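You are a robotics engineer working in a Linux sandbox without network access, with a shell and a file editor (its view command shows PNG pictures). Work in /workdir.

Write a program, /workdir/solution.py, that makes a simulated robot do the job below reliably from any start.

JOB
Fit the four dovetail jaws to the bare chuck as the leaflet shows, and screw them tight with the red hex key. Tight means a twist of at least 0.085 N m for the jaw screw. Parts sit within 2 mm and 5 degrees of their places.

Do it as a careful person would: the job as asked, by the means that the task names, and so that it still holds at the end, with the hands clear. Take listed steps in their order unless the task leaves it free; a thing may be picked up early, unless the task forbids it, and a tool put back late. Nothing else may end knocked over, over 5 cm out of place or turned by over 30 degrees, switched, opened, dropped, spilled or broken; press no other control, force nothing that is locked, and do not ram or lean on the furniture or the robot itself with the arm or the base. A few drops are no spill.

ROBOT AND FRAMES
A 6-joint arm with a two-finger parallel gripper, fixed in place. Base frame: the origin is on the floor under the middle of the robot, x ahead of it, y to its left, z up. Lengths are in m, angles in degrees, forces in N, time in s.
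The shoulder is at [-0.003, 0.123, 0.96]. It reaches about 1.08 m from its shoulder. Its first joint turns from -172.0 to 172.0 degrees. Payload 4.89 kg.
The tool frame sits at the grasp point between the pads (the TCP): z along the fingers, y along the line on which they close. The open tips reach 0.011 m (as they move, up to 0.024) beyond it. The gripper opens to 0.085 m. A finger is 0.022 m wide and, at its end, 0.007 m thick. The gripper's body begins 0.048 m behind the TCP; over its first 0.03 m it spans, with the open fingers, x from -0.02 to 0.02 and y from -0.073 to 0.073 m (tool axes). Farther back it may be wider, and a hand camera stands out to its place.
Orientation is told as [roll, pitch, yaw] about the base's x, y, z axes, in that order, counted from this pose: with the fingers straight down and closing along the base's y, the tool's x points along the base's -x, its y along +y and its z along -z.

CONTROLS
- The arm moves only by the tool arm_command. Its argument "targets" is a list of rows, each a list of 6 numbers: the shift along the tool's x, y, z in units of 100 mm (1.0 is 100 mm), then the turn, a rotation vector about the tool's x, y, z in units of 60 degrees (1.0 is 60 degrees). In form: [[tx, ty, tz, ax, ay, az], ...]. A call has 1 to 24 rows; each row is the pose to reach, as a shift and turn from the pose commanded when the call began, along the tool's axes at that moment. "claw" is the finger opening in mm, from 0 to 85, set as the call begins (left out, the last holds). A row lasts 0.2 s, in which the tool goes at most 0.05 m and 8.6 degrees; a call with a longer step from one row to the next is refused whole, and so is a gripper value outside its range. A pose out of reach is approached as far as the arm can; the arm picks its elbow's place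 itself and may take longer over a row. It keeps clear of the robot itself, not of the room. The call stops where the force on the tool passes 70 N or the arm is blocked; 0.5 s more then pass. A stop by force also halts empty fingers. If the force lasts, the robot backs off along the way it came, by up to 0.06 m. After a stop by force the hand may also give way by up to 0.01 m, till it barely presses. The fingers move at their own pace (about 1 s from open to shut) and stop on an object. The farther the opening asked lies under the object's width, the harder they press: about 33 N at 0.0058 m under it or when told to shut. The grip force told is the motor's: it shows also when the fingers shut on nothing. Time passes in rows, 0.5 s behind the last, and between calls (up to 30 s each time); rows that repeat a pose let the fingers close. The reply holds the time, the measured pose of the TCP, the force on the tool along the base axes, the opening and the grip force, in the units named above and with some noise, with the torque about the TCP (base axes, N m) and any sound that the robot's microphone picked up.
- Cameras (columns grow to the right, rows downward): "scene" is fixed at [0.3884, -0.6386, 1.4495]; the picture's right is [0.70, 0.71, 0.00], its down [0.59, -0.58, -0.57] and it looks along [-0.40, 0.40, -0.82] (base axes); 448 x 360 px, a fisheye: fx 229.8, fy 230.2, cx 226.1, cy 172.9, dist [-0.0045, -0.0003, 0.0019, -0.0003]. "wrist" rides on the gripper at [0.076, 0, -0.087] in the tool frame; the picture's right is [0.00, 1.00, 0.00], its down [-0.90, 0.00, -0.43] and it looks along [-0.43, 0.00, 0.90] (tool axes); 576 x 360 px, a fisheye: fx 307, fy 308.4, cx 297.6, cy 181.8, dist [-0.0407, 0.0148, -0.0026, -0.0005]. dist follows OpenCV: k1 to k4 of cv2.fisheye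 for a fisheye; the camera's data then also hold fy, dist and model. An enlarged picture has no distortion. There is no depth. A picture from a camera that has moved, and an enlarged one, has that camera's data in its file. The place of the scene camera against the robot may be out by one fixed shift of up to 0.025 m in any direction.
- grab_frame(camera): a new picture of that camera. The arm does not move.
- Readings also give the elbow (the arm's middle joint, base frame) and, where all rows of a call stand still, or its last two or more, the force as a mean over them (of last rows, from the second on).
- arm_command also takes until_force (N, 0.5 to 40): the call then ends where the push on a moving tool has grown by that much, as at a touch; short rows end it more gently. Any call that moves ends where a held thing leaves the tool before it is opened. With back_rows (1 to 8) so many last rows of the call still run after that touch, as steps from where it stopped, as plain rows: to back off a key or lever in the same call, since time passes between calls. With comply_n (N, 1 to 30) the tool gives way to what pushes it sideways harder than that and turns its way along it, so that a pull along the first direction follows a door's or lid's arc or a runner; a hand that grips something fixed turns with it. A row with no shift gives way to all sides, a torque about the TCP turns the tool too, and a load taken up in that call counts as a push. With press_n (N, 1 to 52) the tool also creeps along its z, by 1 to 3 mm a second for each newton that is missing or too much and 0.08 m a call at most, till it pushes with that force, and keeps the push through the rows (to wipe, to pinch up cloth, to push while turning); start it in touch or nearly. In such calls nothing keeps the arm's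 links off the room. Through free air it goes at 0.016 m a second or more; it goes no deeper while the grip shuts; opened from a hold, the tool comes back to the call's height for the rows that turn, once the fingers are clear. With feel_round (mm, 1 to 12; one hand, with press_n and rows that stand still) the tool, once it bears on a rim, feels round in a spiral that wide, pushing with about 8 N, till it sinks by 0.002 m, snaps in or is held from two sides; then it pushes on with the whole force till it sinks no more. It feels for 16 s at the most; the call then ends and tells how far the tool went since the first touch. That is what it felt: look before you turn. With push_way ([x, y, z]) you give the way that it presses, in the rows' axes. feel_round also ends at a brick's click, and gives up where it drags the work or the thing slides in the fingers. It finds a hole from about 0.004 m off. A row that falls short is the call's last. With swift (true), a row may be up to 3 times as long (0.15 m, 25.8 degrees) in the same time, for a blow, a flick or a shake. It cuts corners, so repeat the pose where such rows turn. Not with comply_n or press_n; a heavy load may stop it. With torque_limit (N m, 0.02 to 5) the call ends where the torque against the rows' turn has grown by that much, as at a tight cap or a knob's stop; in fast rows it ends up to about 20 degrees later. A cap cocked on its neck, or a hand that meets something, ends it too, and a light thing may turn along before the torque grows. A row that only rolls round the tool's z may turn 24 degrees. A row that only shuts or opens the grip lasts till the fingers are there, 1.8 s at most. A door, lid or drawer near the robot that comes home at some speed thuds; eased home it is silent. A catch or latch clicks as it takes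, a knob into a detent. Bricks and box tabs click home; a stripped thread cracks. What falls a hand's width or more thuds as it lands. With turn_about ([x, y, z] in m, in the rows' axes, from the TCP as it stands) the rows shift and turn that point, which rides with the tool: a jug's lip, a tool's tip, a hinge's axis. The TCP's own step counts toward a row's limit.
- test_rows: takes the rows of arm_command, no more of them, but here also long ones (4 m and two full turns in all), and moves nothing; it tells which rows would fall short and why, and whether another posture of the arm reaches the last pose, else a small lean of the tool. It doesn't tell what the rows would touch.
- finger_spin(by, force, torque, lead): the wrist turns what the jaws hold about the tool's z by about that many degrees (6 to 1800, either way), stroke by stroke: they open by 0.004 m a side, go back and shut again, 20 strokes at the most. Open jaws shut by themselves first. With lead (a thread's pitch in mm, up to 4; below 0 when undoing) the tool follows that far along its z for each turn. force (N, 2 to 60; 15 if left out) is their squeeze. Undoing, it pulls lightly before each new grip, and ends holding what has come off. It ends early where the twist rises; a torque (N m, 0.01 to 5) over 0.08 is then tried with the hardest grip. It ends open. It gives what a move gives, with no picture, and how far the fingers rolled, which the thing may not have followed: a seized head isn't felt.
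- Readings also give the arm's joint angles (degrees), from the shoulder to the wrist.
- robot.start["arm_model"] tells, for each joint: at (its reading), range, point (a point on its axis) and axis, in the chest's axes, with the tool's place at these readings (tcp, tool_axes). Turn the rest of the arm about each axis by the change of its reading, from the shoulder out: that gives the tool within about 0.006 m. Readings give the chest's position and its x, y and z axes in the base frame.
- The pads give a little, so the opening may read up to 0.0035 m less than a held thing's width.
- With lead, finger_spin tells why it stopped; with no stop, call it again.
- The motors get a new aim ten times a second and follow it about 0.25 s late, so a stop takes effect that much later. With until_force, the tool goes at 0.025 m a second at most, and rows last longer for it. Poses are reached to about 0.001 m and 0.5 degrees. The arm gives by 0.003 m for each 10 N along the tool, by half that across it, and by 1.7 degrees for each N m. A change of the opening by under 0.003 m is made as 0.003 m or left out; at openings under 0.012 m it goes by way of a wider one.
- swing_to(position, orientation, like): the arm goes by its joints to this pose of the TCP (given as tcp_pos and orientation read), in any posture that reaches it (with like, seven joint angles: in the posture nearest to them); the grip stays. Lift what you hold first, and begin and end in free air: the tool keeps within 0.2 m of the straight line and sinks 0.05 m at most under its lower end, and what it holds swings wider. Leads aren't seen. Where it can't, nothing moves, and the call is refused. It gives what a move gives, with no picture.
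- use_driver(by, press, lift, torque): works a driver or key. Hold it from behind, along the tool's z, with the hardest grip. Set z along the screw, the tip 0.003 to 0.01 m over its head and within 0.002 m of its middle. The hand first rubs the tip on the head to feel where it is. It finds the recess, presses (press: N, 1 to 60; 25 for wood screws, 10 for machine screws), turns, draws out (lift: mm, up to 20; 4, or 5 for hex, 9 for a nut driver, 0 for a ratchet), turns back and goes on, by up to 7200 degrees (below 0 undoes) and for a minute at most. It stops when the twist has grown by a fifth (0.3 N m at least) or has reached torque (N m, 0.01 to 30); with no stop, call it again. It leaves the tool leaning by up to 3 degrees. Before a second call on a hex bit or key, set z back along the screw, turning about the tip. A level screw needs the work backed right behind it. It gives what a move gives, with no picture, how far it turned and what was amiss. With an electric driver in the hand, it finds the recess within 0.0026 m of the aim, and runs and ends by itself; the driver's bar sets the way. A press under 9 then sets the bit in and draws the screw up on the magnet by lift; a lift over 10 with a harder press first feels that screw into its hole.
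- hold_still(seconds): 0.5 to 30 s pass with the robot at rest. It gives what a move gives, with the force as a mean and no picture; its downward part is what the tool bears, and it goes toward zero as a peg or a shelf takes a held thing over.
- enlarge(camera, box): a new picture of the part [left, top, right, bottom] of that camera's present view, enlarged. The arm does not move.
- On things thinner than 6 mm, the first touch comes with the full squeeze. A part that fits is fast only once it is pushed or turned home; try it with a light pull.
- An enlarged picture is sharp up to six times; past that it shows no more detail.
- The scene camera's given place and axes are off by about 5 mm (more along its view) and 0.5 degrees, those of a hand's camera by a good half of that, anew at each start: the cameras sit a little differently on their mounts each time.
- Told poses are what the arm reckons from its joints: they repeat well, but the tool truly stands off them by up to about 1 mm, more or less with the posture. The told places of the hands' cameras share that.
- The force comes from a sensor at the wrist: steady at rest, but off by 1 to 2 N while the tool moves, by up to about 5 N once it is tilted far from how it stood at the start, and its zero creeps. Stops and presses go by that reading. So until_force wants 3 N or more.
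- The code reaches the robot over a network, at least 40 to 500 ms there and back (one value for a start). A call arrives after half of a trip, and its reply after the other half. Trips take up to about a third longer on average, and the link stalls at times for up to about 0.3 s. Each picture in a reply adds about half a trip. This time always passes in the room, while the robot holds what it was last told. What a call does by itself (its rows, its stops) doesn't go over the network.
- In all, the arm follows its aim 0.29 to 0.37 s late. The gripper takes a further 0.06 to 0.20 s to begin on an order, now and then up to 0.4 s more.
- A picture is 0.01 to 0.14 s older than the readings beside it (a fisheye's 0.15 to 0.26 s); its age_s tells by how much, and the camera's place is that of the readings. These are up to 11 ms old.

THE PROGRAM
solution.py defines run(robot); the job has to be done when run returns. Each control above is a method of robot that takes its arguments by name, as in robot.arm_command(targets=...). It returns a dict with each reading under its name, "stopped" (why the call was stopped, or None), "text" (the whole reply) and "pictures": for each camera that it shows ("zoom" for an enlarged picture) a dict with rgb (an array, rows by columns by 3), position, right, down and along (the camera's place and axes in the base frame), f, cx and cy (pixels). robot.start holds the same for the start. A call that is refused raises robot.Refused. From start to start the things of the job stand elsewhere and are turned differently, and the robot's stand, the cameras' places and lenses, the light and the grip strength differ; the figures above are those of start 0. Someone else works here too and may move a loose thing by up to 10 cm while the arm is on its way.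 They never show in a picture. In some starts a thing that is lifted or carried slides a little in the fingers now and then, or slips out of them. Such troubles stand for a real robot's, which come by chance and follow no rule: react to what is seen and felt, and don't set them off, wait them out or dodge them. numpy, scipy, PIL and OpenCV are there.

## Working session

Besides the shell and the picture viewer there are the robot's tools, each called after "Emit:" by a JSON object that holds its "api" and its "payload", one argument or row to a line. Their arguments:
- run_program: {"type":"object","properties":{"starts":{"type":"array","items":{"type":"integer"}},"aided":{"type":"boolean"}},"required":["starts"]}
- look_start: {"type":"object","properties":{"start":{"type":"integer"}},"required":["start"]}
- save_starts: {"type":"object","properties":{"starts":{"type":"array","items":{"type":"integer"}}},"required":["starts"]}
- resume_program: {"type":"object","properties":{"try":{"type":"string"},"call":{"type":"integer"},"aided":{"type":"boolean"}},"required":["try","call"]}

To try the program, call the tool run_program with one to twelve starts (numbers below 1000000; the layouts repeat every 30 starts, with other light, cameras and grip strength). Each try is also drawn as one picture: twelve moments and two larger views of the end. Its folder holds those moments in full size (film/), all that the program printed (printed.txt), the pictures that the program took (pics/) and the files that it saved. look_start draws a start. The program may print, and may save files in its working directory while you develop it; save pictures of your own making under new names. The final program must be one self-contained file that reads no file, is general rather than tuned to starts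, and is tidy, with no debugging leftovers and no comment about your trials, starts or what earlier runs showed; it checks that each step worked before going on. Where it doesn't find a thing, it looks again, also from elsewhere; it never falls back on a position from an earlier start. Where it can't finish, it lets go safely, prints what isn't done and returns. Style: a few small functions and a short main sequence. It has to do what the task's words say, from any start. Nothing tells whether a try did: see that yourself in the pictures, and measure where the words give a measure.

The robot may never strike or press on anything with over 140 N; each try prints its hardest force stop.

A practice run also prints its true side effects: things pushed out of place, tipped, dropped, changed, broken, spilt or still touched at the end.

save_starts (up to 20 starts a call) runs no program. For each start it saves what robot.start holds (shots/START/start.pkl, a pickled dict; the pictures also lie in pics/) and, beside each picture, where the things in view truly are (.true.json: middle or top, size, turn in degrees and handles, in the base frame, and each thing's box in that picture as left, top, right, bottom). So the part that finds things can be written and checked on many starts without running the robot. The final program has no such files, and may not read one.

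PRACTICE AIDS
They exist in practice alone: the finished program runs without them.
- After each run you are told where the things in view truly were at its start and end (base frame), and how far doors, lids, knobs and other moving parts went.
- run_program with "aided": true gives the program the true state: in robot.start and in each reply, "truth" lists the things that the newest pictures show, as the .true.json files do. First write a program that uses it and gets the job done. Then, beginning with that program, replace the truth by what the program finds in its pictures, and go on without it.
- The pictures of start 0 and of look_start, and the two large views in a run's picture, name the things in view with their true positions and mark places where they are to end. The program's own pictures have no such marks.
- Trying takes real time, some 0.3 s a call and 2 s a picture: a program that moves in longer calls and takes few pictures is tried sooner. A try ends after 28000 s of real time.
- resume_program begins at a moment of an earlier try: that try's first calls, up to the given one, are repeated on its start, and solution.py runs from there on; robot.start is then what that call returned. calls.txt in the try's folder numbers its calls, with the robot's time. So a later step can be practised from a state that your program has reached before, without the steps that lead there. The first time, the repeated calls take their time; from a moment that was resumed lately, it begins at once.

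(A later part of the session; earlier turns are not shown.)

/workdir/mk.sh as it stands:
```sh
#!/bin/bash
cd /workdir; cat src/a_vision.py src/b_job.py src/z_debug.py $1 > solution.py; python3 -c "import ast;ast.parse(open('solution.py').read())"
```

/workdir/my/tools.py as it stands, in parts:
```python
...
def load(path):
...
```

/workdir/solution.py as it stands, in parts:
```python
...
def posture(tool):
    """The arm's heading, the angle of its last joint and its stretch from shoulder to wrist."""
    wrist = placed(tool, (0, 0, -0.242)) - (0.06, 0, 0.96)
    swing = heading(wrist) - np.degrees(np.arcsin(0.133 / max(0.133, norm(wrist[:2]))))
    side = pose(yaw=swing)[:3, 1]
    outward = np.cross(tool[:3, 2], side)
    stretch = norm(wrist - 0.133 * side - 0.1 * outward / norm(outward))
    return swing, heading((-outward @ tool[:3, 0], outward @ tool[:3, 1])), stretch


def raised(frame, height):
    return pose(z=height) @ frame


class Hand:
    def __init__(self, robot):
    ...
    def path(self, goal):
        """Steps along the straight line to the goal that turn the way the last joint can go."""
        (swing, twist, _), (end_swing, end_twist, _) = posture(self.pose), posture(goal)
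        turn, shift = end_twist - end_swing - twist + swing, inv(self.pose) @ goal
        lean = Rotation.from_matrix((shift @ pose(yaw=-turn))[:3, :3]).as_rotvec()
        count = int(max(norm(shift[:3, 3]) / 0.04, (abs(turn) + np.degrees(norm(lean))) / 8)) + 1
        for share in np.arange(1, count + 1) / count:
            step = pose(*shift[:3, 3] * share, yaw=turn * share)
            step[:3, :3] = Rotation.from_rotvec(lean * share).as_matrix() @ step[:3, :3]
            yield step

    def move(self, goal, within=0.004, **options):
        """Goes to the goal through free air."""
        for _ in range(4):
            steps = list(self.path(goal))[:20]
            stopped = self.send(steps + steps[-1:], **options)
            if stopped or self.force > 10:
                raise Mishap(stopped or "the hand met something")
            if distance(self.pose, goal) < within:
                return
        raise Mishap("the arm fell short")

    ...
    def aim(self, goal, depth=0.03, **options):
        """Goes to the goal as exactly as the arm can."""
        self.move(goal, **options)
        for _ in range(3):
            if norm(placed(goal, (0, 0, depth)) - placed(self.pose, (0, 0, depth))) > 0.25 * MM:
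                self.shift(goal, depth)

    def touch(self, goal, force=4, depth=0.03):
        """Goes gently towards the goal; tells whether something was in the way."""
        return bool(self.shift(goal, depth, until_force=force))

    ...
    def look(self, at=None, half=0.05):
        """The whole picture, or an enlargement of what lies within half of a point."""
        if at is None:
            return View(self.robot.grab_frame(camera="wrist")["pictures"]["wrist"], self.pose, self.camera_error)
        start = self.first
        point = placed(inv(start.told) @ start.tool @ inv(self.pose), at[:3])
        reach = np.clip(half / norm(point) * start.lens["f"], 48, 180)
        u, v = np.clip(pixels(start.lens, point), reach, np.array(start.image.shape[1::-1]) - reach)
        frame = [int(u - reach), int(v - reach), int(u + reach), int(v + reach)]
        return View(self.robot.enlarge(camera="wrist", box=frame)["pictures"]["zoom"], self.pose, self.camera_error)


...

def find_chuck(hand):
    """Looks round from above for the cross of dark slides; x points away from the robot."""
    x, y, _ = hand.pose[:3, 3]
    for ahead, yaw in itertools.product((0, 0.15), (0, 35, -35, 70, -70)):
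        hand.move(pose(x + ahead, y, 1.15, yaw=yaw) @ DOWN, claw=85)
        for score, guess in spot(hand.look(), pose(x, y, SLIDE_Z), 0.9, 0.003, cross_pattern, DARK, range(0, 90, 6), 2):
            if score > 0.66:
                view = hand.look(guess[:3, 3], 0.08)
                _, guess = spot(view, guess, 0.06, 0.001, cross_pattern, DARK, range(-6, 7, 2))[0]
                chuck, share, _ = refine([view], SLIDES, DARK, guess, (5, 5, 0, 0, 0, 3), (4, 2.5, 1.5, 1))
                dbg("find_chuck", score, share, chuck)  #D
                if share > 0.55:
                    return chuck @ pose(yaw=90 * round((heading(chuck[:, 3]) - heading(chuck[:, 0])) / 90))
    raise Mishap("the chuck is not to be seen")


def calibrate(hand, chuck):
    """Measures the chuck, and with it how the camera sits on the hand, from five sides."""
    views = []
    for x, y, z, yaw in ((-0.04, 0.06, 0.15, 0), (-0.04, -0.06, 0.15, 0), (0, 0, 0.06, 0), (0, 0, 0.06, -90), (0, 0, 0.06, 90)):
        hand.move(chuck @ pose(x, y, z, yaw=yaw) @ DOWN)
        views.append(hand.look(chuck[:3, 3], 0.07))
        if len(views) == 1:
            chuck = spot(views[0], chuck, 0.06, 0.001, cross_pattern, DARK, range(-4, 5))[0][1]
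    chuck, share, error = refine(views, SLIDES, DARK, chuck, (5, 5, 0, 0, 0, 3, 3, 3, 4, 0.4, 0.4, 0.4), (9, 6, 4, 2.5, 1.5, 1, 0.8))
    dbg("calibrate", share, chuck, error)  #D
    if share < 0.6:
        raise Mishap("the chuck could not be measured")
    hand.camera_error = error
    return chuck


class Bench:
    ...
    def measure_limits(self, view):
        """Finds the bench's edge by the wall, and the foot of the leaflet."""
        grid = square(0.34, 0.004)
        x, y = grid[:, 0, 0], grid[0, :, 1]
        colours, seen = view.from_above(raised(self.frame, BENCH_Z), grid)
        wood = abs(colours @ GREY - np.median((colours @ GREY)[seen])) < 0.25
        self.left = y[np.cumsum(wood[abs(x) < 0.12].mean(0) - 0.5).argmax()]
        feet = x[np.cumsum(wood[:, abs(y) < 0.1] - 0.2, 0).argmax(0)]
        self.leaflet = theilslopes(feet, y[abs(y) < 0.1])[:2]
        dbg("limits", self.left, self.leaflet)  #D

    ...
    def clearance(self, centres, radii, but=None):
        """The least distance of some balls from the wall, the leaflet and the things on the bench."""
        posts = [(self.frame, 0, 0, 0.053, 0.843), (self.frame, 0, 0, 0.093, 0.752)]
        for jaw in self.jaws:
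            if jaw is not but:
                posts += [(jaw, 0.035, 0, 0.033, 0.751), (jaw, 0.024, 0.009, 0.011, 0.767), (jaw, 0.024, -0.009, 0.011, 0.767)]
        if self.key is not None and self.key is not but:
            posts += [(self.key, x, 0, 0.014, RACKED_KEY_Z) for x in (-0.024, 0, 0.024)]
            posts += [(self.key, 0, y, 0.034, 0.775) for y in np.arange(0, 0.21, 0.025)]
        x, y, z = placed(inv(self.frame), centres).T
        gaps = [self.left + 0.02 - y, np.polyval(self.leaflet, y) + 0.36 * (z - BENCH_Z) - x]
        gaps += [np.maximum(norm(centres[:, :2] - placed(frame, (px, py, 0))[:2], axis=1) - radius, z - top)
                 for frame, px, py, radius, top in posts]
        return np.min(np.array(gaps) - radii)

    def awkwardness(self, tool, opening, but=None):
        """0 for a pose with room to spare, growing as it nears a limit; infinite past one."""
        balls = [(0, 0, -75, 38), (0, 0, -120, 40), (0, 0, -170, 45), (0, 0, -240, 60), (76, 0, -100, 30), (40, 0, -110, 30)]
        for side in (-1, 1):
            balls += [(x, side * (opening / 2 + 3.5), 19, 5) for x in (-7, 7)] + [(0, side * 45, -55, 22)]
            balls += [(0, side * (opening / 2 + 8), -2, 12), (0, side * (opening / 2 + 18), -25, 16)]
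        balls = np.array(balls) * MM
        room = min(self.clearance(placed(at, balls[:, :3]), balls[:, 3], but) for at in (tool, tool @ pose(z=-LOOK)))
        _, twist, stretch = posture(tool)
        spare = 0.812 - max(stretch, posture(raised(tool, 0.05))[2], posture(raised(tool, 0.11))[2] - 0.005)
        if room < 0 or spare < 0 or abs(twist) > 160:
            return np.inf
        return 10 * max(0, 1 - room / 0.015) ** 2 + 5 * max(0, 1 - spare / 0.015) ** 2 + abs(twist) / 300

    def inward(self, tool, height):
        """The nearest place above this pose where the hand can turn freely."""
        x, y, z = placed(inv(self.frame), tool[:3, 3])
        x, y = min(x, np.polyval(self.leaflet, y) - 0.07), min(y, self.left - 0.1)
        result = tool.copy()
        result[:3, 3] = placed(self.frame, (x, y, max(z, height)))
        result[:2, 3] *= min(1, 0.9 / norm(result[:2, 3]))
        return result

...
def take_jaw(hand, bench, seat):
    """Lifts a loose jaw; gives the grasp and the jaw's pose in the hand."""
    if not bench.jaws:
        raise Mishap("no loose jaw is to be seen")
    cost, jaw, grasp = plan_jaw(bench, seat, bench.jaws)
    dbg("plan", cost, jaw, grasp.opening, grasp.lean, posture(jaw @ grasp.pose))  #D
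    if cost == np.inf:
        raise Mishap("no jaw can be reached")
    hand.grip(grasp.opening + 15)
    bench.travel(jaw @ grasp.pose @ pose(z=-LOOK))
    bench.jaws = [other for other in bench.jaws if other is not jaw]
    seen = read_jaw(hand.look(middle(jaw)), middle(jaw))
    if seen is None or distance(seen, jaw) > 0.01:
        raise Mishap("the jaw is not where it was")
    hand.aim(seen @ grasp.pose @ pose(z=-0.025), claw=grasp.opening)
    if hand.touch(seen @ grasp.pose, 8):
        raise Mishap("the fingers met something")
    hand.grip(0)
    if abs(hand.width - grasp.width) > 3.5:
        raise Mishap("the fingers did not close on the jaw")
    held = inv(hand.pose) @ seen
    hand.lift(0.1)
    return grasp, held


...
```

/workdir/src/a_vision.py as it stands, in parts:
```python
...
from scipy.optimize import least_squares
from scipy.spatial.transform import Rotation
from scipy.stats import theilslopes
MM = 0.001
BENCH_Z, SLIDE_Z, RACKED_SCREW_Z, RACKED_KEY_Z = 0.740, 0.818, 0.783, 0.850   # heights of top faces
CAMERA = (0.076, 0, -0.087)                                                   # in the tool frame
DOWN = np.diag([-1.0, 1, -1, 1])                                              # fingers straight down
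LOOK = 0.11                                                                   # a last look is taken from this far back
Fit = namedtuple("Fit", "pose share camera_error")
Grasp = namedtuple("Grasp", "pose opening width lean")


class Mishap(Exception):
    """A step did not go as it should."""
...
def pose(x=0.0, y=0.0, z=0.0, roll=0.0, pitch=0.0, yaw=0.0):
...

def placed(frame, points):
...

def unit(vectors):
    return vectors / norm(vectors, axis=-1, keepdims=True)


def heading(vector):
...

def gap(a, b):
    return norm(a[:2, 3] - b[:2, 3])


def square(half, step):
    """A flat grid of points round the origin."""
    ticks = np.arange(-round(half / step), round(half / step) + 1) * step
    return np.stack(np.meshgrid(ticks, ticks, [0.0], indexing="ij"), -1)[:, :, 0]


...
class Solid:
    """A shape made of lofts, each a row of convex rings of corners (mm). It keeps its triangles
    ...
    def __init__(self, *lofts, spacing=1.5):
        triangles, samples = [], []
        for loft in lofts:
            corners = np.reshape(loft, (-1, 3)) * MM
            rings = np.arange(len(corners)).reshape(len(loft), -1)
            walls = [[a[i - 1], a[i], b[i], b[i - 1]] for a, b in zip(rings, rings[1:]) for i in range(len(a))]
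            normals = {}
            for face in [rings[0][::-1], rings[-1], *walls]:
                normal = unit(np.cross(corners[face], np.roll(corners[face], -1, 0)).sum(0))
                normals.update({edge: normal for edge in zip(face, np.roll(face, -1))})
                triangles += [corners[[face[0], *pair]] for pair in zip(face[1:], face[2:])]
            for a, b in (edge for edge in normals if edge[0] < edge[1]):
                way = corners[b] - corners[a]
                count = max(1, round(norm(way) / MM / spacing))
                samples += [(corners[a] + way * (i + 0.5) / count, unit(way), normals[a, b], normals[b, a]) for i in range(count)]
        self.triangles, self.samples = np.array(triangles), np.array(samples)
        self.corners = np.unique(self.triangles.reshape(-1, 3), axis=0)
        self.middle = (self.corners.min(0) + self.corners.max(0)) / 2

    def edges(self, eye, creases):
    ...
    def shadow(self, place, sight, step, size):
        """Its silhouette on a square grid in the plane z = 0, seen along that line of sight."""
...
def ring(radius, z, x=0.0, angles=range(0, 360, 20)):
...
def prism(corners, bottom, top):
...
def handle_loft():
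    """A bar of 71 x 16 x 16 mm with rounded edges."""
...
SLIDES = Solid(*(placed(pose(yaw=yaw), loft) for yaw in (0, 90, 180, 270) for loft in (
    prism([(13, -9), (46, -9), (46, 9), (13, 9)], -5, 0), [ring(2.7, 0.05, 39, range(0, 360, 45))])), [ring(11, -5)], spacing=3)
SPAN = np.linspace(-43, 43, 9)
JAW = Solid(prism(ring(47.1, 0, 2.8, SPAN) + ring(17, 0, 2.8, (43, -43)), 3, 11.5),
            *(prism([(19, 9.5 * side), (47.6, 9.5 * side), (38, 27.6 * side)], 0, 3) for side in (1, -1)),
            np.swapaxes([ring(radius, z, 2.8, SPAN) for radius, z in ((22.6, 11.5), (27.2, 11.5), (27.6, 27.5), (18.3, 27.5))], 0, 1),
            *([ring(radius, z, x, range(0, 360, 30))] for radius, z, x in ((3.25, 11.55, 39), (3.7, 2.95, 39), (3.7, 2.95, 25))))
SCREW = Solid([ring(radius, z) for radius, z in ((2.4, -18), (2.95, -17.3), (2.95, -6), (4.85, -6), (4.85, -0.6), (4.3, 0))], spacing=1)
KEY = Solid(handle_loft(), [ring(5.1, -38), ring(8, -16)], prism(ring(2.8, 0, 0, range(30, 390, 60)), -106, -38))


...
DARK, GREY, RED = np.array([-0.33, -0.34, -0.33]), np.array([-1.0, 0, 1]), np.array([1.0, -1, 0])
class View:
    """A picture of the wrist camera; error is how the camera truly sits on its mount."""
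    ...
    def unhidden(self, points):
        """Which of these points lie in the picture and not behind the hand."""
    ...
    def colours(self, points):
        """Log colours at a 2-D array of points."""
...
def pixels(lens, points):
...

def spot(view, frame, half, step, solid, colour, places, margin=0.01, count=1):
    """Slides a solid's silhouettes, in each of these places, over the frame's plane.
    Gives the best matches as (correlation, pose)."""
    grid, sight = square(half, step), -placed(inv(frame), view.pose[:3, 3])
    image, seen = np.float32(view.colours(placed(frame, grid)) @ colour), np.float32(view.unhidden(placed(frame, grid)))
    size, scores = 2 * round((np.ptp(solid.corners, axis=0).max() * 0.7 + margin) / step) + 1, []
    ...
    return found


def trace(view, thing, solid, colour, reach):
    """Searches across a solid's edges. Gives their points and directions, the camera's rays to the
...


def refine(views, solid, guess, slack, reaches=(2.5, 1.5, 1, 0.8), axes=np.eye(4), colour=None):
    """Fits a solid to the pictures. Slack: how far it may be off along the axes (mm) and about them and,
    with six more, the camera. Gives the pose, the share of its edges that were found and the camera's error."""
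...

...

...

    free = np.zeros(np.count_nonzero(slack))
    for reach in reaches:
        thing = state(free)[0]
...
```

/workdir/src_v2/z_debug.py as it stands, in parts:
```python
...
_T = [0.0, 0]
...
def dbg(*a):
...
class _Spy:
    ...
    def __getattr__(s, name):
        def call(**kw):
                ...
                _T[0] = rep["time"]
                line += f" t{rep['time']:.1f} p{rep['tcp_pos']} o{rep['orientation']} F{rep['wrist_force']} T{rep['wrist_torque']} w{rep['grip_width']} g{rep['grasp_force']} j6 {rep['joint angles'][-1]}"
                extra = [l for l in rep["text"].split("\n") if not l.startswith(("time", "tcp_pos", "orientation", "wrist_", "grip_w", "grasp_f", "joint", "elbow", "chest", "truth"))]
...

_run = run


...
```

```bash
cd /workdir && python3 - <<'E'
p='src/a_vision.py'; s=open(p).read()
s=s.replace('''BENCH_Z, SLIDE_Z, RACKED_SCREW_Z, RACKED_KEY_Z = 0.740, 0.818, 0.783, 0.850   # heights of top faces
CAMERA = (0.076, 0, -0.087)                                                   # in the tool frame
DOWN = np.diag([-1.0, 1, -1, 1])                                              # fingers straight down
LOOK = 0.11                                                                   # a last look is taken from this far back
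Fit = namedtuple("Fit", "pose share camera_error")
Grasp = namedtuple("Grasp", "pose opening width lean")
''','''BENCH_Z, RACK_Z, SLIDE_Z = 0.740, 0.770, 0.818   # heights of top faces
CAMERA = (0.076, 0, -0.087)                      # in the tool frame
DOWN = np.diag([-1.0, 1, -1, 1])                 # fingers straight down
LOOK = 0.09                                      # a last look is taken from this far back
Fit = namedtuple("Fit", "pose share camera_error")
Grasp = namedtuple("Grasp", "pose opening width cost direct")
Part = namedtuple("Part", "name solid mark colour outline grasps")
Thing = namedtuple("Thing", "part pose")
''')
s=s.replace('''def unit(vectors)''','''def raised(frame, height):
    return pose(z=height) @ frame


def unit(vectors)''')
s=s.replace('''def gap(a, b):
    return norm(a[:2, 3] - b[:2, 3])
''','''def gap(a, b):
    return norm(a[:2, 3] - b[:2, 3])


def distance(a, b):
    """How far apart two poses are, at the worst of a few points 0.05 m from the origin."""
    points = np.vstack([np.zeros(3), 0.05 * np.eye(3)])
    return norm(placed(a, points) - placed(b, points), axis=1).max()
''')
s=s.replace('''        self.middle = (self.corners.min(0) + self.corners.max(0)) / 2
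''','''        self.middle, self.size = (self.corners.min(0) + self.corners.max(0)) / 2, np.ptp(self.corners, axis=0).max()
''')
s=s.replace("JAW = Solid(","JAW_SHAPE = Solid(").replace("""            *(prism([(19""","""                  *(prism([(19""").replace("""            np.swapaxes([ring(radius""","""                  np.swapaxes([ring(radius""").replace("""            *([ring(radius, z, x, range""","""                  *([ring(radius, z, x, range""")
s=s.replace("SCREW = Solid(","SCREW_SHAPE = Solid(")
s=s.replace('''KEY = Solid(handle_loft(), [ring(5.1, -38), ring(8, -16)], prism(ring(2.8, 0, 0, range(30, 390, 60)), -106, -38))
''','''KEY_SHAPE = Solid(handle_loft(), [ring(5.1, -38), ring(8, -16)], prism(ring(2.8, 0, 0, range(30, 390, 60)), -106, -38))
HANDLE = Solid(handle_loft(), [ring(5.1, -38), ring(8, -16)])
KEY_HOLE = Solid([ring(3.2, 0)])
''')
old=s[s.index("def spot("):s.index("def trace(")]
new='''def spot(view, frame, half, solid, colour, places, count=1):
    """Slides a solid's silhouettes, in each of these places, over the frame's plane.
    Gives the best matches as (correlation, pose)."""
    step, sight = solid.size / (40 if half < 0.1 else 22), -placed(inv(frame), view.pose[:3, 3])
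    grid, size, scores = square(half + solid.size, step), 2 * round(solid.size / step) + 1, []
    image, seen = np.float32(view.colours(placed(frame, grid)) @ colour), np.float32(view.unhidden(placed(frame, grid)))
    for place in places:
        inside = solid.shadow(place, sight, step, size)
        mask = np.float32(cv2.distanceTransform(1 - inside, cv2.DIST_L2, 3) < size / 12)
        mask /= mask.sum()
        share = np.sum(mask * inside)
        mean, power, cover, match = (cv2.filter2D(layer, -1, np.float32(kernel)) for layer, kernel in (
            (image, mask), (image ** 2, mask), (seen, mask), (image, mask * (inside - share) / np.sqrt(share - share ** 2))))
        scores.append(match / np.sqrt(abs(power - mean ** 2) + 0.06 ** 2) * (cover > 0.8))
    best, found = np.max(scores, 0) * (abs(grid).max(2) < half), []
    for _ in range(count):
        at = np.unravel_index(best.argmax(), best.shape)
        found.append((best[at], frame @ pose(*grid[at]) @ places[np.argmax([score[at] for score in scores])]))
        best[norm(grid - grid[at], axis=-1) < solid.size / 2] = 0
    return found


def turned(place, angles):
    return [pose(yaw=angle) @ place for angle in angles]


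'''
s=s.replace(old,new)
open(p,'w').write(s)
E
cat > src/b_job.py <<'E'

def middle(thing):
    return placed(thing.pose, thing.part.solid.middle)


def read(view, guess, reach=0.02, turns=range(-12, 13, 6)):
    """A thing that rests like the guess, within reach of it and turned by one of the turns, or None."""
    part = guess.part
    centre = pose(*placed(guess.pose, part.mark.middle))
    score, best = spot(view, centre, reach, part.mark, part.colour, turned(inv(centre) @ guess.pose, turns))[0]
    fit = refine([view], part.solid, best, (5, 5, 0, 0, 0, 10 * (part is not SCREW)), colour=part.outline)
    dbg("read", part.name, score, fit.share, fit.pose)  #D
    return Thing(part, fit.pose) if fit.share > 0.55 else None


# ---------------------------------------------------------------- parts and how to hold them

def jaw_grasps():
    """Across the wall or by the wall's ends; only an upright hand across the wall fits between the other jaws."""
    for (turn, opening, width), lean in itertools.product(((90, 24, 12.7), (-90, 24, 12.7), (0, 50, 37), (180, 50, 37)), range(-32, 33, 8)):
        tips = pose(0.0238, 0, 0.0145 + 0.011 * np.sin(np.radians(abs(lean))), yaw=turn) @ DOWN @ pose(pitch=lean)
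        yield Grasp(tips @ pose(z=-0.0243), opening, width, abs(lean) / 8 + opening / 24, lean == 0 and opening == 24)


# The pads sit outward of a screw, to pass the jaw's wall.
JAW = Part("jaw", JAW_SHAPE, JAW_SHAPE, GREY, None, list(jaw_grasps()))
SCREW = Part("screw", SCREW_SHAPE, SCREW_SHAPE, DARK, DARK, [Grasp(pose(0.005, 0, 0.019, yaw=turn) @ DOWN, 20, 9.7, 0, True) for turn in (180, 0)])
KEY = Part("key", KEY_SHAPE, HANDLE, RED, None, [Grasp(pose(z=-0.012, yaw=turn) @ DOWN, 30, 15.6, 0, True) for turn in (0, 180)])


# ---------------------------------------------------------------- moving

def posture(tool):
    """The arm's heading, the angle of its last joint and its stretch from shoulder to wrist."""
    wrist = placed(tool, (0, 0, -0.242)) - (0.06, 0, 0.96)
    swing = heading(wrist) - np.degrees(np.arcsin(0.133 / max(0.133, norm(wrist[:2]))))
    side = pose(yaw=swing)[:3, 1]
    outward = np.cross(tool[:3, 2], side)
    stretch = norm(wrist - 0.133 * side - 0.1 * outward / norm(outward))
    return swing, heading((-outward @ tool[:3, 0], outward @ tool[:3, 1])), stretch


class Hand:
    """The arm, the fingers and the wrist camera. The load is the thing held, in the tool frame."""

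    def __init__(self, robot):
        self.robot, self.camera_error = robot, np.eye(4)
        self.load = self.grasp = None
        self.note(robot.start)
        self.first = self.look()

    def note(self, reply):
        self.pose = pose(*reply["tcp_pos"], *reply["orientation"]) @ DOWN
        self.width, self.force = reply["grip_width"] / MM, norm(reply["wrist_force"])
        if self.load and self.width < self.grasp.width / 2:
            name, self.load = self.load.part.name, None
            raise Mishap(f"the {name} slipped out of the fingers")
        return reply["stopped"]

    def send(self, steps, **options):
        rows = [[*step[:3, 3] * 10, *Rotation.from_matrix(step[:3, :3]).as_rotvec(degrees=True) / 60] for step in steps]
        return self.note(self.robot.arm_command(targets=np.array(rows).tolist(), **options))

    def path(self, goal):
        """Steps along the straight line to the goal that turn the way the last joint can go."""
        (swing, twist, _), (end_swing, end_twist, _) = posture(self.pose), posture(goal)
        turn, shift = end_twist - end_swing - twist + swing, inv(self.pose) @ goal
        lean = Rotation.from_matrix((shift @ pose(yaw=-turn))[:3, :3]).as_rotvec()
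        count = int(max(norm(shift[:3, 3]) / 0.04, (abs(turn) + np.degrees(norm(lean))) / 8)) + 1
        for share in np.arange(1, count + 1) / count:
            step = pose(*shift[:3, 3] * share, yaw=turn * share)
            step[:3, :3] = Rotation.from_rotvec(lean * share).as_matrix() @ step[:3, :3]
            yield step

    def move(self, goal, within=0.004, **options):
        """Goes to the goal through free air."""
        for _ in range(4):
            steps = list(self.path(goal))[:20]
            stopped = self.send(steps + steps[-1:], **options)
            if stopped or self.force > 10:
                raise Mishap(stopped or "the hand met something")
            if distance(self.pose, goal) < within:
                return
        raise Mishap("the arm fell short")

    def miss(self, goal):
        """The way, in the tool frame, from the fingertips or the foot of the load to where the goal has them."""
        point = (0, 0, 0.024)
        if self.load:
            solid = self.load.part.solid
            point = placed(self.load.pose, (*solid.middle[:2], solid.corners[:, 2].min()))
        return placed(inv(self.pose) @ goal, point) - point

    def shift(self, way, **options):
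        count = int(norm(way) / 0.02) + 1
        return self.send([pose(*way * min(1, row / count)) for row in range(1, count + 2)], **options)

    def aim(self, goal, **options):
        """Goes to the goal as exactly as the arm can."""
        self.move(goal, **options)
        for _ in range(3):
            if norm(self.miss(goal)) > 0.25 * MM:
                self.shift(self.miss(goal))

    def touch(self, goal, force=4):
        """Goes gently towards the goal; tells whether something was in the way."""
        return bool(self.shift(self.miss(goal), until_force=force))

    def lift(self, height):
        stopped = self.shift(self.pose[2, :3] * height)
        if stopped:
            raise Mishap(stopped)

    def press(self, force, **options):
        self.send([np.eye(4)] * 4, press_n=force, **options)

    def grip(self, opening):
        self.send([np.eye(4)], claw=opening)

    def release(self):
        """Opens the fingers and draws them back."""
        self.load = None
        self.grip(self.grasp.opening - 3)
        self.shift(np.array([0, 0, -0.05]))

    def look(self, at=None, half=0.05):
        """The whole picture, or an enlargement of what lies within half of a point."""
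        if at is None:
            return View(self.robot.grab_frame(camera="wrist")["pictures"]["wrist"], self.pose, self.width, self.camera_error)
        first = self.first
        point = placed(inv(first.pose) @ first.tool @ inv(self.pose), at[:3])
        reach = np.clip(half / norm(point) * first.lens["f"], 48, 180)
        u, v = np.clip(pixels(first.lens, point), reach, np.array(first.image.shape[1::-1]) - reach)
        box = [int(u - reach), int(v - reach), int(u + reach), int(v + reach)]
        return View(self.robot.enlarge(camera="wrist", box=box)["pictures"]["zoom"], self.pose, self.width, self.camera_error)

    def look_at(self, thing):
        return self.look(middle(thing), 0.012 + 0.55 * thing.part.mark.size)

    def measure(self):
        """Sees how the load sits, for it may slide or turn between the pads; tells whether it was clearly seen."""
        part, held = self.load
        view, pads = self.look_at(Thing(part, self.pose @ held)), self.pose @ pose(z=0.015)
        fits = [refine([view], part.solid, raised(pads @ pose(pitch=turn) @ inv(pads) @ self.pose @ held, -sag * MM),
                       (3, 0.5, 3, 0.5, 4, 4 * (part is JAW)), axes=self.pose, colour=part.outline)
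                for sag in (0, 4, 8) for turn in (0, -5, 5)]
        fit = max(fits, key=lambda fit: fit.share + 0.05 * (fit is fits[0]))
        dbg("measure", part.name, [round(f.share, 2) for f in fits], inv(self.pose) @ fit.pose @ self.grasp.pose)  #D
        if fit.share > 0.6:
            self.load = Thing(part, inv(self.pose) @ fit.pose)
        return fit.share > 0.6

    def holding_at(self, goal):
        """The tool pose that has the load at the goal."""
        return goal @ inv(self.load.pose)


# ---------------------------------------------------------------- the workplace

def find_chuck(hand):
    """Looks round from above for the cross of dark slides; x points away from the robot."""
    x, y, _ = hand.pose[:3, 3]
    for ahead, yaw in itertools.product((0, 0.15), (0, 35, -35, 70, -70)):
        hand.move(pose(x + ahead, y, 1.15, yaw=yaw) @ DOWN, claw=85)
        for score, guess in spot(hand.look(), pose(x, y, SLIDE_Z), 0.8, SLIDES, DARK, turned(pose(), range(0, 90, 6)), 2):
            if score > 0.5:
                view = hand.look(guess[:3, 3], 0.08)
                _, guess = spot(view, guess, 0.02, SLIDES, DARK, turned(pose(), range(-6, 7, 2)))[0]
                chuck, share, _ = refine([view], SLIDES, guess, (5, 5, 0, 0, 0, 3), colour=DARK)
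                dbg("find_chuck", score, share, chuck)  #D
                if share > 0.5:
                    return chuck @ pose(yaw=90 * round((heading(chuck[:, 3]) - heading(chuck[:, 0])) / 90))
    raise Mishap("the chuck is not to be seen")


def calibrate(hand, chuck):
    """Measures the chuck, and with it how the camera sits on the hand, from five sides."""
    views = []
    for x, y, z, yaw in ((-0.04, 0.06, 0.15, 0), (-0.04, -0.06, 0.15, 0), (0, 0, 0.06, 0), (0, 0, 0.06, -90), (0, 0, 0.06, 90)):
        hand.move(chuck @ pose(x, y, z, yaw=yaw) @ DOWN)
        views.append(hand.look(chuck[:3, 3], 0.07))
        if len(views) == 1:
            chuck = spot(views[0], chuck, 0.03, SLIDES, DARK, turned(pose(), range(-4, 5)))[0][1]
    chuck, share, hand.camera_error = refine(views, SLIDES, chuck, (5, 5, 0, 0, 0, 3, 3, 3, 4, 0.4, 0.4, 0.4), (9, 6, 4, 2.5, 1.5, 1, 0.8))
    dbg("calibrate", share, chuck, hand.camera_error)  #D
    if share < 0.55:
        raise Mishap("the chuck could not be measured")
    return chuck


class Seat:
    """A jaw's place on the chuck, and how far the work on it has come."""

    def __init__(self, name, place):
        self.name, self.place, self.jaw, self.screwed, self.tight = name, place, None, False, False

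    def screw(self, height=0.021):
        """The screw's pose with its top at this height over the jaw's foot."""
        return self.jaw @ pose(0.039, 0, height)


class Bench:
    """What stands round the chuck. Its frame lies on the bench under the chuck; the rack's lies at the
    mouth of the key's hole, with y along the rack."""

    def __init__(self, hand, chuck):
        self.hand, self.frame = hand, raised(chuck, BENCH_Z - SLIDE_Z)
        self.seats = [Seat(name, chuck @ pose(z=-0.003, yaw=yaw)) for name, yaw in (("right", -90), ("left", 90), ("far", 0), ("near", 180))]
        self.things, self.rack, self.pulled = [], None, 0.0
        self.left, self.leaflet = 0.2, (0, 0.2)
        self.measure_limits(self.overview())

    def overview(self, x=0.0, y=0.03):
        self.travel(self.frame @ pose(x, y, 0.36) @ DOWN)
        if self.hand.width < 80:
            self.hand.grip(85)
        return self.hand.look()

    def measure_limits(self, view):
        """Finds the bench's edge by the wall, and the foot of the leaflet."""
        grid = square(0.34, 0.004)
        x, y = grid[:, 0, 0], grid[0, :, 1]
        grey, seen = view.colours(placed(self.frame, grid)) @ GREY, view.unhidden(placed(self.frame, grid))
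        wood = abs(grey - np.median(grey[seen])) < 0.25
        self.left = y[np.cumsum(wood[abs(x) < 0.12].mean(0) - 0.5).argmax()]
        feet = x[np.cumsum(wood[:, abs(y) < 0.1] - 0.2, 0).argmax(0)]
        self.leaflet = theilslopes(feet, y[abs(y) < 0.1])[:2]
        dbg("limits", self.left, self.leaflet)  #D

    def bushes(self):
        return [self.rack @ pose(0, 0.0535 + 0.046 * index, 0.013, yaw=90) for index in (3, 2, 1, 0)]

    def guesses(self, view, part):
        """Where an overview suggests that things of this part stand."""
        if part is SCREW:
            return self.bushes() if self.rack is not None else []
        if part is KEY:
            matches = spot(view, raised(self.frame, RACK_Z + 0.08 - BENCH_Z), 0.33, HANDLE, RED, turned(pose(), range(0, 180, 6)), 2)
        else:
            matches = spot(view, self.frame @ pose(-0.04, 0.04), 0.3, part.mark, GREY, turned(pose(-0.0325), range(0, 360, 15)), 10)
        return [guess for score, guess in matches if score > 0.5 and self.on_bench(placed(guess, part.mark.middle))]

    def on_bench(self, point):
        x, y, _ = placed(inv(self.frame), point)
        return np.hypot(x, y) > 0.06 and x < np.polyval(self.leaflet, y) + 0.03 and -0.26 < y < self.left

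    def is_new(self, thing):
        return all(norm(middle(thing) - middle(other)) > 0.02 for other in self.found(thing.part))

    def found(self, part):
        return [thing for thing in self.things if thing.part is part]

    def missing(self, part):
        loose = 1 if part is KEY else sum(seat.jaw is None if part is JAW else not seat.screwed for seat in self.seats)
        return loose > len(self.found(part))

    def search(self, view, part):
        """Adds the things of this part that an overview shows."""
        for guess in (Thing(part, place) for place in self.guesses(view, part)):
            if self.missing(part) and self.is_new(guess):
                thing = read(self.hand.look_at(guess), guess, 0.015, range(0, 360, 6) if part is JAW else range(-12, 13, 6))
                if thing and self.is_new(thing):
                    self.add(thing)

    def add(self, thing):
        if thing.part is KEY:
            thing = Thing(KEY, thing.pose @ pose(yaw=180 * (thing.pose[:3, 1] @ self.frame[:3, 0] > 0)))
            self.rack = thing.pose @ pose(z=-0.08)
        self.things.append(thing)

    def survey(self, wanted):
        """Looks from more and more places until the key, the loose jaws and the wanted part are all found."""
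        self.things, parts = [], (KEY, JAW, wanted)
        for place in ((0, 0.03), (-0.18, 0.03), (-0.1, 0.14), (0, -0.12), (-0.2, -0.1)):
            if any(map(self.missing, parts)):
                view = self.overview(*place)
                for part in (KEY, JAW, SCREW)[:2 + (wanted is SCREW)]:
                    if self.missing(part):
                        self.search(view, part)

    def clearance(self, centres, radii, but=None):
        """The least distance of some balls from the wall, the leaflet and the things on the bench."""
        posts = [(self.frame, 0, 0.053, 0.843), (self.frame, 0, 0.093, 0.752)]
        if self.rack is not None and (but is None or but.part is JAW):
            posts += [(self.rack, y, 0.034, 0.783) for y in np.arange(0, 0.21, 0.025)]
        x, y, z = placed(inv(self.frame), centres).T
        gaps = [self.left + 0.02 - y, np.polyval(self.leaflet, y) + 0.36 * z - x, np.maximum(y + 0.25, z - 0.045), np.maximum(y + 0.27, z - 0.08)]
        gaps += [np.maximum(norm(centres[:, :2] - placed(frame, (0, along, 0))[:2], axis=1) - radius, centres[:, 2] - top)
                 for frame, along, radius, top in posts]
        gaps += [cdist(centres, placed(thing.pose, thing.part.solid.samples[::4, 0])).min(1) for thing in self.things if thing is not but]
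        return np.min(np.array(gaps) - radii)

    def awkwardness(self, tool, opening, but=None):
        """0 for a pose with room to spare, growing as it nears a limit; infinite past one."""
        _, twist, stretch = posture(tool)
        spare = 0.812 - max(stretch, posture(raised(tool, 0.05))[2], posture(raised(tool, 0.11))[2] - 0.005)
        if spare < 0 or abs(twist) > 160:
            return np.inf
        balls = [(0, 0, -75, 38), (0, 0, -120, 40), (0, 0, -170, 45), (0, 0, -240, 60), (76, 0, -100, 30), (40, 0, -110, 30)]
        for side in (-1, 1):
            balls += [(x, side * (opening / 2 + 3.5), 19, 5) for x in (-7, 7)] + [(0, side * 45, -55, 22)]
            balls += [(0, side * (opening / 2 + 8), -2, 12), (0, side * (opening / 2 + 18), -25, 16)]
        balls = np.array(balls) * MM
        room = min(self.clearance(placed(at, balls[:, :3]), balls[:, 3], but) for at in (tool, tool @ pose(z=-LOOK)))
        return np.inf if room < 0 else 10 * max(0, 1 - room / 0.015) ** 2 + 5 * max(0, 1 - spare / 0.015) ** 2 + abs(twist) / 300

    def inward(self, tool, height):
        """The nearest place above this pose where the hand can turn freely."""
        x, y, z = placed(inv(self.frame), tool[:3, 3])
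        x, y = min(x, np.polyval(self.leaflet, y) - 0.07), min(y, self.left - 0.1)
        result = tool.copy()
        result[:3, 3] = placed(self.frame, (x, y, max(z, height - BENCH_Z)))
        result[:2, 3] *= min(1, 0.9 / norm(result[:2, 3]))
        return result

    def travel(self, goal, **options):
        """Goes up, across above all that stands on the bench, and down to the goal."""
        hand, height = self.hand, 0.965 if self.hand.load and self.hand.load.part is KEY else 0.905
        here, there = (raised(end, np.clip(height - end[2, 3], 0, 0.1)) for end in (hand.pose, goal))
        for stop in (here, self.inward(here, height), self.inward(there, height), there):
            if min(distance(stop, hand.pose), distance(stop, goal)) > 0.008:
                hand.move(stop, 0.02)
        hand.move(goal, **options)


# ---------------------------------------------------------------- picking and placing

def suits(grasp, goal):
    return grasp.direct and abs(posture(goal @ grasp.pose)[1]) < 150


def choose(bench, part, goal):
    """The easiest thing of a part to take to the goal, the grasp on it and what that costs."""
    return min(((bench.awkwardness(thing.pose @ pose(yaw=spin) @ grasp.pose, grasp.opening, thing)
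                 + grasp.cost + 3 * (not suits(grasp, goal)), thing, spin, grasp)
                for thing in bench.found(part) for grasp in part.grasps for spin in ((0, 180) if part is SCREW else (0,))),
               key=lambda plan: plan[0])


def take(bench, thing, spin, grasp):
    """Lifts a thing, after a last look at it."""
    hand = bench.hand
    hand.grip(min(85, grasp.opening + 15))
    bench.travel(thing.pose @ pose(yaw=spin) @ grasp.pose @ pose(z=-LOOK))
    seen = read(hand.look_at(thing), Thing(thing.part, thing.pose @ pose(yaw=spin)), 0.012)
    if seen is None:
        raise Mishap(f"the {thing.part.name} is not where it was")
    hand.aim(seen.pose @ grasp.pose @ pose(z=-0.03), claw=grasp.opening)
    if hand.touch(seen.pose @ grasp.pose, 8):
        raise Mishap("the fingers met something")
    hand.grip(0)
    hand.grasp, bench.things = grasp, [other for other in bench.things if other is not thing]
    if abs(hand.width - grasp.width) > 3:
        hand.release()
        raise Mishap(f"the fingers did not close on the {thing.part.name}")
    centring = pose(y=-placed(inv(hand.pose) @ seen.pose, grasp.pose[:3, 3])[1])
    hand.load = Thing(thing.part, centring @ inv(hand.pose) @ seen.pose)
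    hand.lift(0.06)
    hand.measure()


def fetch(bench, part, goal):
    """Takes a thing of the part in a grasp that suits the goal, setting it down to grasp it anew if need be."""
    for _ in range(4):
        if bench.missing(part) and not bench.found(part):
            bench.survey(part)
        if not bench.found(part):
            raise Mishap(f"no {part.name} is to be seen")
        cost, thing, spin, grasp = choose(bench, part, goal)
        dbg("plan", part.name, cost, thing.pose, grasp.pose, grasp.opening)  #D
        if cost < np.inf:
            take(bench, thing, spin, grasp)
            if suits(grasp, goal):
                return
            put_away(bench, goal)
        elif part is not JAW:
            slide_rack(bench, 0.025)
        else:
            break
    raise Mishap(f"no {part.name} can be grasped")


def insert(bench, goal, rim, force):
    """Lowers the load to the goal, past a rim so far above it, feeling round where it meets the rim."""
    hand = bench.hand
    bench.travel(raised(hand.holding_at(goal), rim + 0.03))
    for _ in range(3):
        hand.measure()
        home = hand.holding_at(goal)
        hand.move(raised(home, rim + 0.024))
        if not hand.touch(raised(home, rim + 0.003)):
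            hand.aim(raised(home, rim + 0.003))
            hand.touch(raised(home, -0.004))
            dbg("touch", hand.load.part.name, hand.miss(home) * 1000)  #D
            if hand.miss(home)[2] > rim / 3:
                hand.press(force, feel_round=3)
                dbg("felt", hand.miss(home) * 1000)  #D
            if hand.miss(home)[2] < rim / 3:
                return hand.release()
        dbg("stuck", hand.miss(home) * 1000)  #D
        hand.lift(home[2, 3] + rim + 0.03 - hand.pose[2, 3])
    raise Mishap(f"the {hand.load.part.name} did not go in")


def park(bench, goal):
    """Sets the load down on a free patch of the bench, turned like the goal as far as may be."""
    hand, options = bench.hand, []
    for x, y, turn in itertools.product(np.arange(-0.2, 0.13, 0.04), np.arange(-0.08, 0.17, 0.04), (0, -60, 60, -120, 120, 180)):
        place = bench.frame @ pose(x, y, yaw=heading((inv(bench.frame) @ goal)[:, 0]) + turn) @ pose(-0.0325)
        room = bench.clearance(placed(bench.frame, [(x, y, 0)]), 0.035)
        if room > 0.01:
            options.append((bench.awkwardness(hand.holding_at(place), hand.grasp.opening) + abs(turn) / 100 - 50 * min(room, 0.04), place))
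    _, place = min(options, key=lambda option: option[0])
    bench.travel(raised(hand.holding_at(place), 0.025))
    hand.touch(raised(hand.holding_at(place), -0.01))
    bench.add(Thing(hand.load.part, place))
    hand.release()


def rack_key(bench):
    """Finds the key's hole beyond the key's tip and stands the key in it."""
    hand = bench.hand
    bench.travel(hand.holding_at(raised(bench.rack, 0.136)))
    view = hand.look(bench.rack[:3, 3], 0.025)
    score, hole = spot(view, bench.rack, 0.012, KEY_HOLE, DARK, [pose()])[0]
    dbg("key hole", score, inv(bench.rack) @ hole)  #D
    if score < 0.6:
        raise Mishap("the key's hole is not where it was")
    bench.rack = hole
    insert(bench, raised(hole, 0.08), 0.027, 6)
    bench.add(Thing(KEY, raised(hole, 0.08)))


def put_away(bench, goal):
    hand = bench.hand
    if hand.load.part is KEY:
        rack_key(bench)
    elif hand.load.part is SCREW:
        bush = next(bush for bush in bench.bushes() if bench.is_new(Thing(SCREW, bush)))
        bush = min((bush, bush @ pose(yaw=180)), key=lambda place: abs(posture(hand.holding_at(place))[1]))
        insert(bench, bush, 0.012, 5)
        bench.add(Thing(SCREW, bush))
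    else:
        park(bench, goal)


def slide_rack(bench, length):
    """Slides the rack along itself, towards the robot, to bring its far end within reach."""
    hand, tool = bench.hand, bench.rack @ pose(0, 0.17, 0.002, yaw=-90) @ DOWN
    bench.travel(raised(tool, 0.04), claw=76)
    if hand.touch(tool, 8):
        raise Mishap("the fingers met something")
    hand.grip(56)
    start = hand.pose
    hand.touch(start @ pose(length), 15)
    way = hand.pose @ inv(start)
    hand.grip(76)
    hand.lift(0.05)
    bench.pulled += (inv(start) @ hand.pose)[0, 3]
    bench.rack, bench.things = pose(*placed(way, bench.rack[:3, 3]) - bench.rack[:3, 3]) @ bench.rack, []


# ---------------------------------------------------------------- the steps, each with its check

def inspect(bench, seat):
    """Notes whether the jaw and its screw are in this seat, seen from where the hand sets the screw."""
    grasp = next(grasp for grasp in SCREW.grasps if suits(grasp, seat.place))
    bench.travel(seat.place @ pose(0.039, 0, 0.08) @ grasp.pose, claw=50)
    view = bench.hand.look_at(Thing(JAW, seat.place))
    jaw, share, _ = refine([view], JAW_SHAPE, seat.place, (1.5, 1.5, 0, 0, 0, 1.5))
    seat.jaw = jaw if share > 0.6 and distance(jaw, seat.place) < 2 * MM else None
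    seat.screwed = seat.jaw is not None and refine([view], SCREW_SHAPE, seat.screw(), (1, 1, 1), colour=DARK).share > 0.45
    dbg("inspect", seat.name, share, inv(seat.place) @ jaw, seat.jaw is not None and refine([view], SCREW_SHAPE, seat.screw(), (1, 1, 1), colour=DARK).share)  #D


def jaw_is_fitted(bench, seat):
    inspect(bench, seat)
    return seat.jaw is not None


def fit_jaw(bench, seat):
    fetch(bench, JAW, seat.place)
    insert(bench, seat.place, 0.005, 15)


def screw_is_set(bench, seat):
    persist(bench, seat, jaw_is_fitted, fit_jaw)
    return seat.screwed


def set_screw(bench, seat):
    fetch(bench, SCREW, seat.screw())
    insert(bench, seat.screw(), 0.0085, 5)


def key_tip(bench):
    """Where the key's tip is in the tool frame; takes the key, or takes it anew if it sits askew."""
    hand = bench.hand
    for _ in range(3):
        if hand.load is None:
            fetch(bench, KEY, bench.rack)
        bench.travel(pose(*placed(bench.frame, (-0.09, 0.11, 0.235)), yaw=heading(bench.frame[:, 0])) @ DOWN)
        seen = hand.measure()
        tip = placed(hand.load.pose, (0, 0, -0.106))
        dbg("tip", tip * 1000)  #D
        if seen and norm(tip[:2]) < 3 * MM:
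            return tip
        rack_key(bench)
    raise Mishap("the key does not sit straight in the fingers")


def screw_is_tight(bench, seat):
    return seat.tight


def turn_screw(bench, seat):
    """Works the key for a spell. The screw is tight once the twist has grown with its head down on the jaw."""
    hand, tip = bench.hand, key_tip(bench)
    head = pose(*seat.screw()[:3, 3], yaw=heading(bench.frame[:, 0])) @ DOWN @ pose(*-tip)
    bench.travel(raised(head, 0.014))
    hand.aim(raised(head, 0.008))
    if not hand.touch(raised(head, -0.012), 3):
        raise Mishap("the key did not meet the screw")
    dbg("head", hand.miss(head) * 1000)  #D
    hand.lift(0.006)
    stopped = hand.note(hand.robot.use_driver(by=2000, press=10, lift=5, torque=0.15))
    hand.move(hand.pose @ pose(z=-0.025))
    if stopped and "twist" in stopped:
        hand.move(raised(head, 0.03))
        screw, share, _ = refine([hand.look(seat.screw()[:3, 3], 0.025)], SCREW_SHAPE, seat.screw(0.0175), (0.3, 0.3, 3), colour=DARK)
        dbg("down", share, inv(seat.screw(0.0175)) @ screw)  #D
        seat.tight = True


def tools_are_back(bench, _):
    if bench.hand.load is None:
        bench.survey(KEY)
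    return bool(bench.found(KEY)) and bench.pulled < 0.01


def put_tools_back(bench, _):
    if bench.hand.load:
        rack_key(bench)
    else:
        slide_rack(bench, -bench.pulled)


def persist(bench, seat, check, action):
    """Acts until the check passes. After a mishap it empties the hand and forgets where things were."""
    for _ in range(10):
        try:
            if check(bench, seat):
                return
            action(bench, seat)
        except Mishap as mishap:
            print(f"Trying again: {mishap}.")
            dbg("MISHAP", mishap)  #D
            bench.hand.look()  #D
            if bench.hand.load:
                put_away(bench, seat.place)
            bench.things = []
            if "to be seen" in str(mishap) or "grasped" in str(mishap): raise SystemError  #D
    raise Mishap("it failed again and again")


def run(robot):
    hand = Hand(robot)
    bench = Bench(hand, calibrate(hand, find_chuck(hand)))
    for check, action in ((jaw_is_fitted, fit_jaw), (screw_is_set, set_screw), (screw_is_tight, turn_screw)):
        for seat in bench.seats:
            save_state(bench, action.__name__ + seat.name)  #D
            persist(bench, seat, check, action)
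    persist(bench, seat, tools_are_back, put_tools_back)
E
python3 - <<'E'
p='/workdir/src/a_vision.py'; s=open(p).read()
s=s.replace("from scipy.spatial.transform","from scipy.spatial.distance import cdist\nfrom scipy.spatial.transform")
s=s.replace("reaches=(2.5, 1.5, 1, 0.8), axes","reaches=None, axes").replace("    for reach in reaches:","    for reach in reaches or (4, 3, 2, 1.3, 0.8)[2 * (solid.size < 0.03):]:")
open(p,'w').write(s)
p='/workdir/src/z_debug.py'; s=open(p).read()
s=s.replace('''_run = run
''','''_STATES = {}


def save_state(bench, tag):
    import pickle
    dbg("STATE", tag)
    _STATES[_T[1]] = dict(tag=tag, error=bench.hand.camera_error, frame=bench.frame, rack=bench.rack, pulled=bench.pulled, left=bench.left, leaflet=bench.leaflet,
                          seats=[(s.jaw, s.screwed, s.tight) for s in bench.seats])
    pickle.dump(_STATES, open("state.pkl", "wb"))


_run = run
''')
open(p,'w').write(s)
E
./mk.sh; cd my; cat > /tmp/sm.py <<'E'
import sys; sys.path.insert(0,'/workdir/my')
import os; os.chdir('/tmp')
src=open('/workdir/solution.py').read(); exec(src)
print(len(JAW_SHAPE.samples),len(KEY_SHAPE.samples),len(SCREW_SHAPE.samples),JAW_SHAPE.size,HANDLE.size,KEY_HOLE.size)
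E
python3 /tmp/sm.py
```

```text
887 1642 504 0.06424424551788736 0.07116879652435232 0.0064
```

```bash
cd /workdir && python3 - <<'E'
p='src/b_job.py'; s=open(p).read()
s=s.replace("turned(inv(centre) @ guess.pose, turns))[0]","turned(inv(centre) @ guess.pose, [0] if part is SCREW else turns))[0]")
s=s.replace('''            if hand.miss(home)[2] > rim / 3:
                hand.press(force, feel_round=3)
                dbg("felt", hand.miss(home) * 1000)  #D
''','''            hand.press(force, **{"feel_round": 3} if hand.miss(home)[2] > rim / 3 else {})
            dbg("felt", hand.miss(home) * 1000)  #D
''')
s=s.replace('''            if min(distance(stop, hand.pose), distance(stop, goal)) > 0.008:''','''            if min(distance(here, there), distance(stop, hand.pose), distance(stop, goal)) > 0.008:''')
open(p,'w').write(s)
E
./mk.sh; cat my/dg.py
```

```text
import sys,re,glob
# dg.py RUNPREFIX starts regex  -> compact debug lines
for s in sys.argv[2].split(','):
    out=[]
    for l in open(f'/workdir/runs/{sys.argv[1]}_start{s}/log.txt'):
        if l.startswith('##') and re.search(sys.argv[3],l):
            w=l.split(); out.append(' '.join([w[1]]+w[3:]).replace('0.0 0.0 ','').replace('-0.0','0').replace('0.0 ','0 ')[:int(sys.argv[4]) if len(sys.argv)>4 else 90])
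    print('==',s,' | '.join(out))
```

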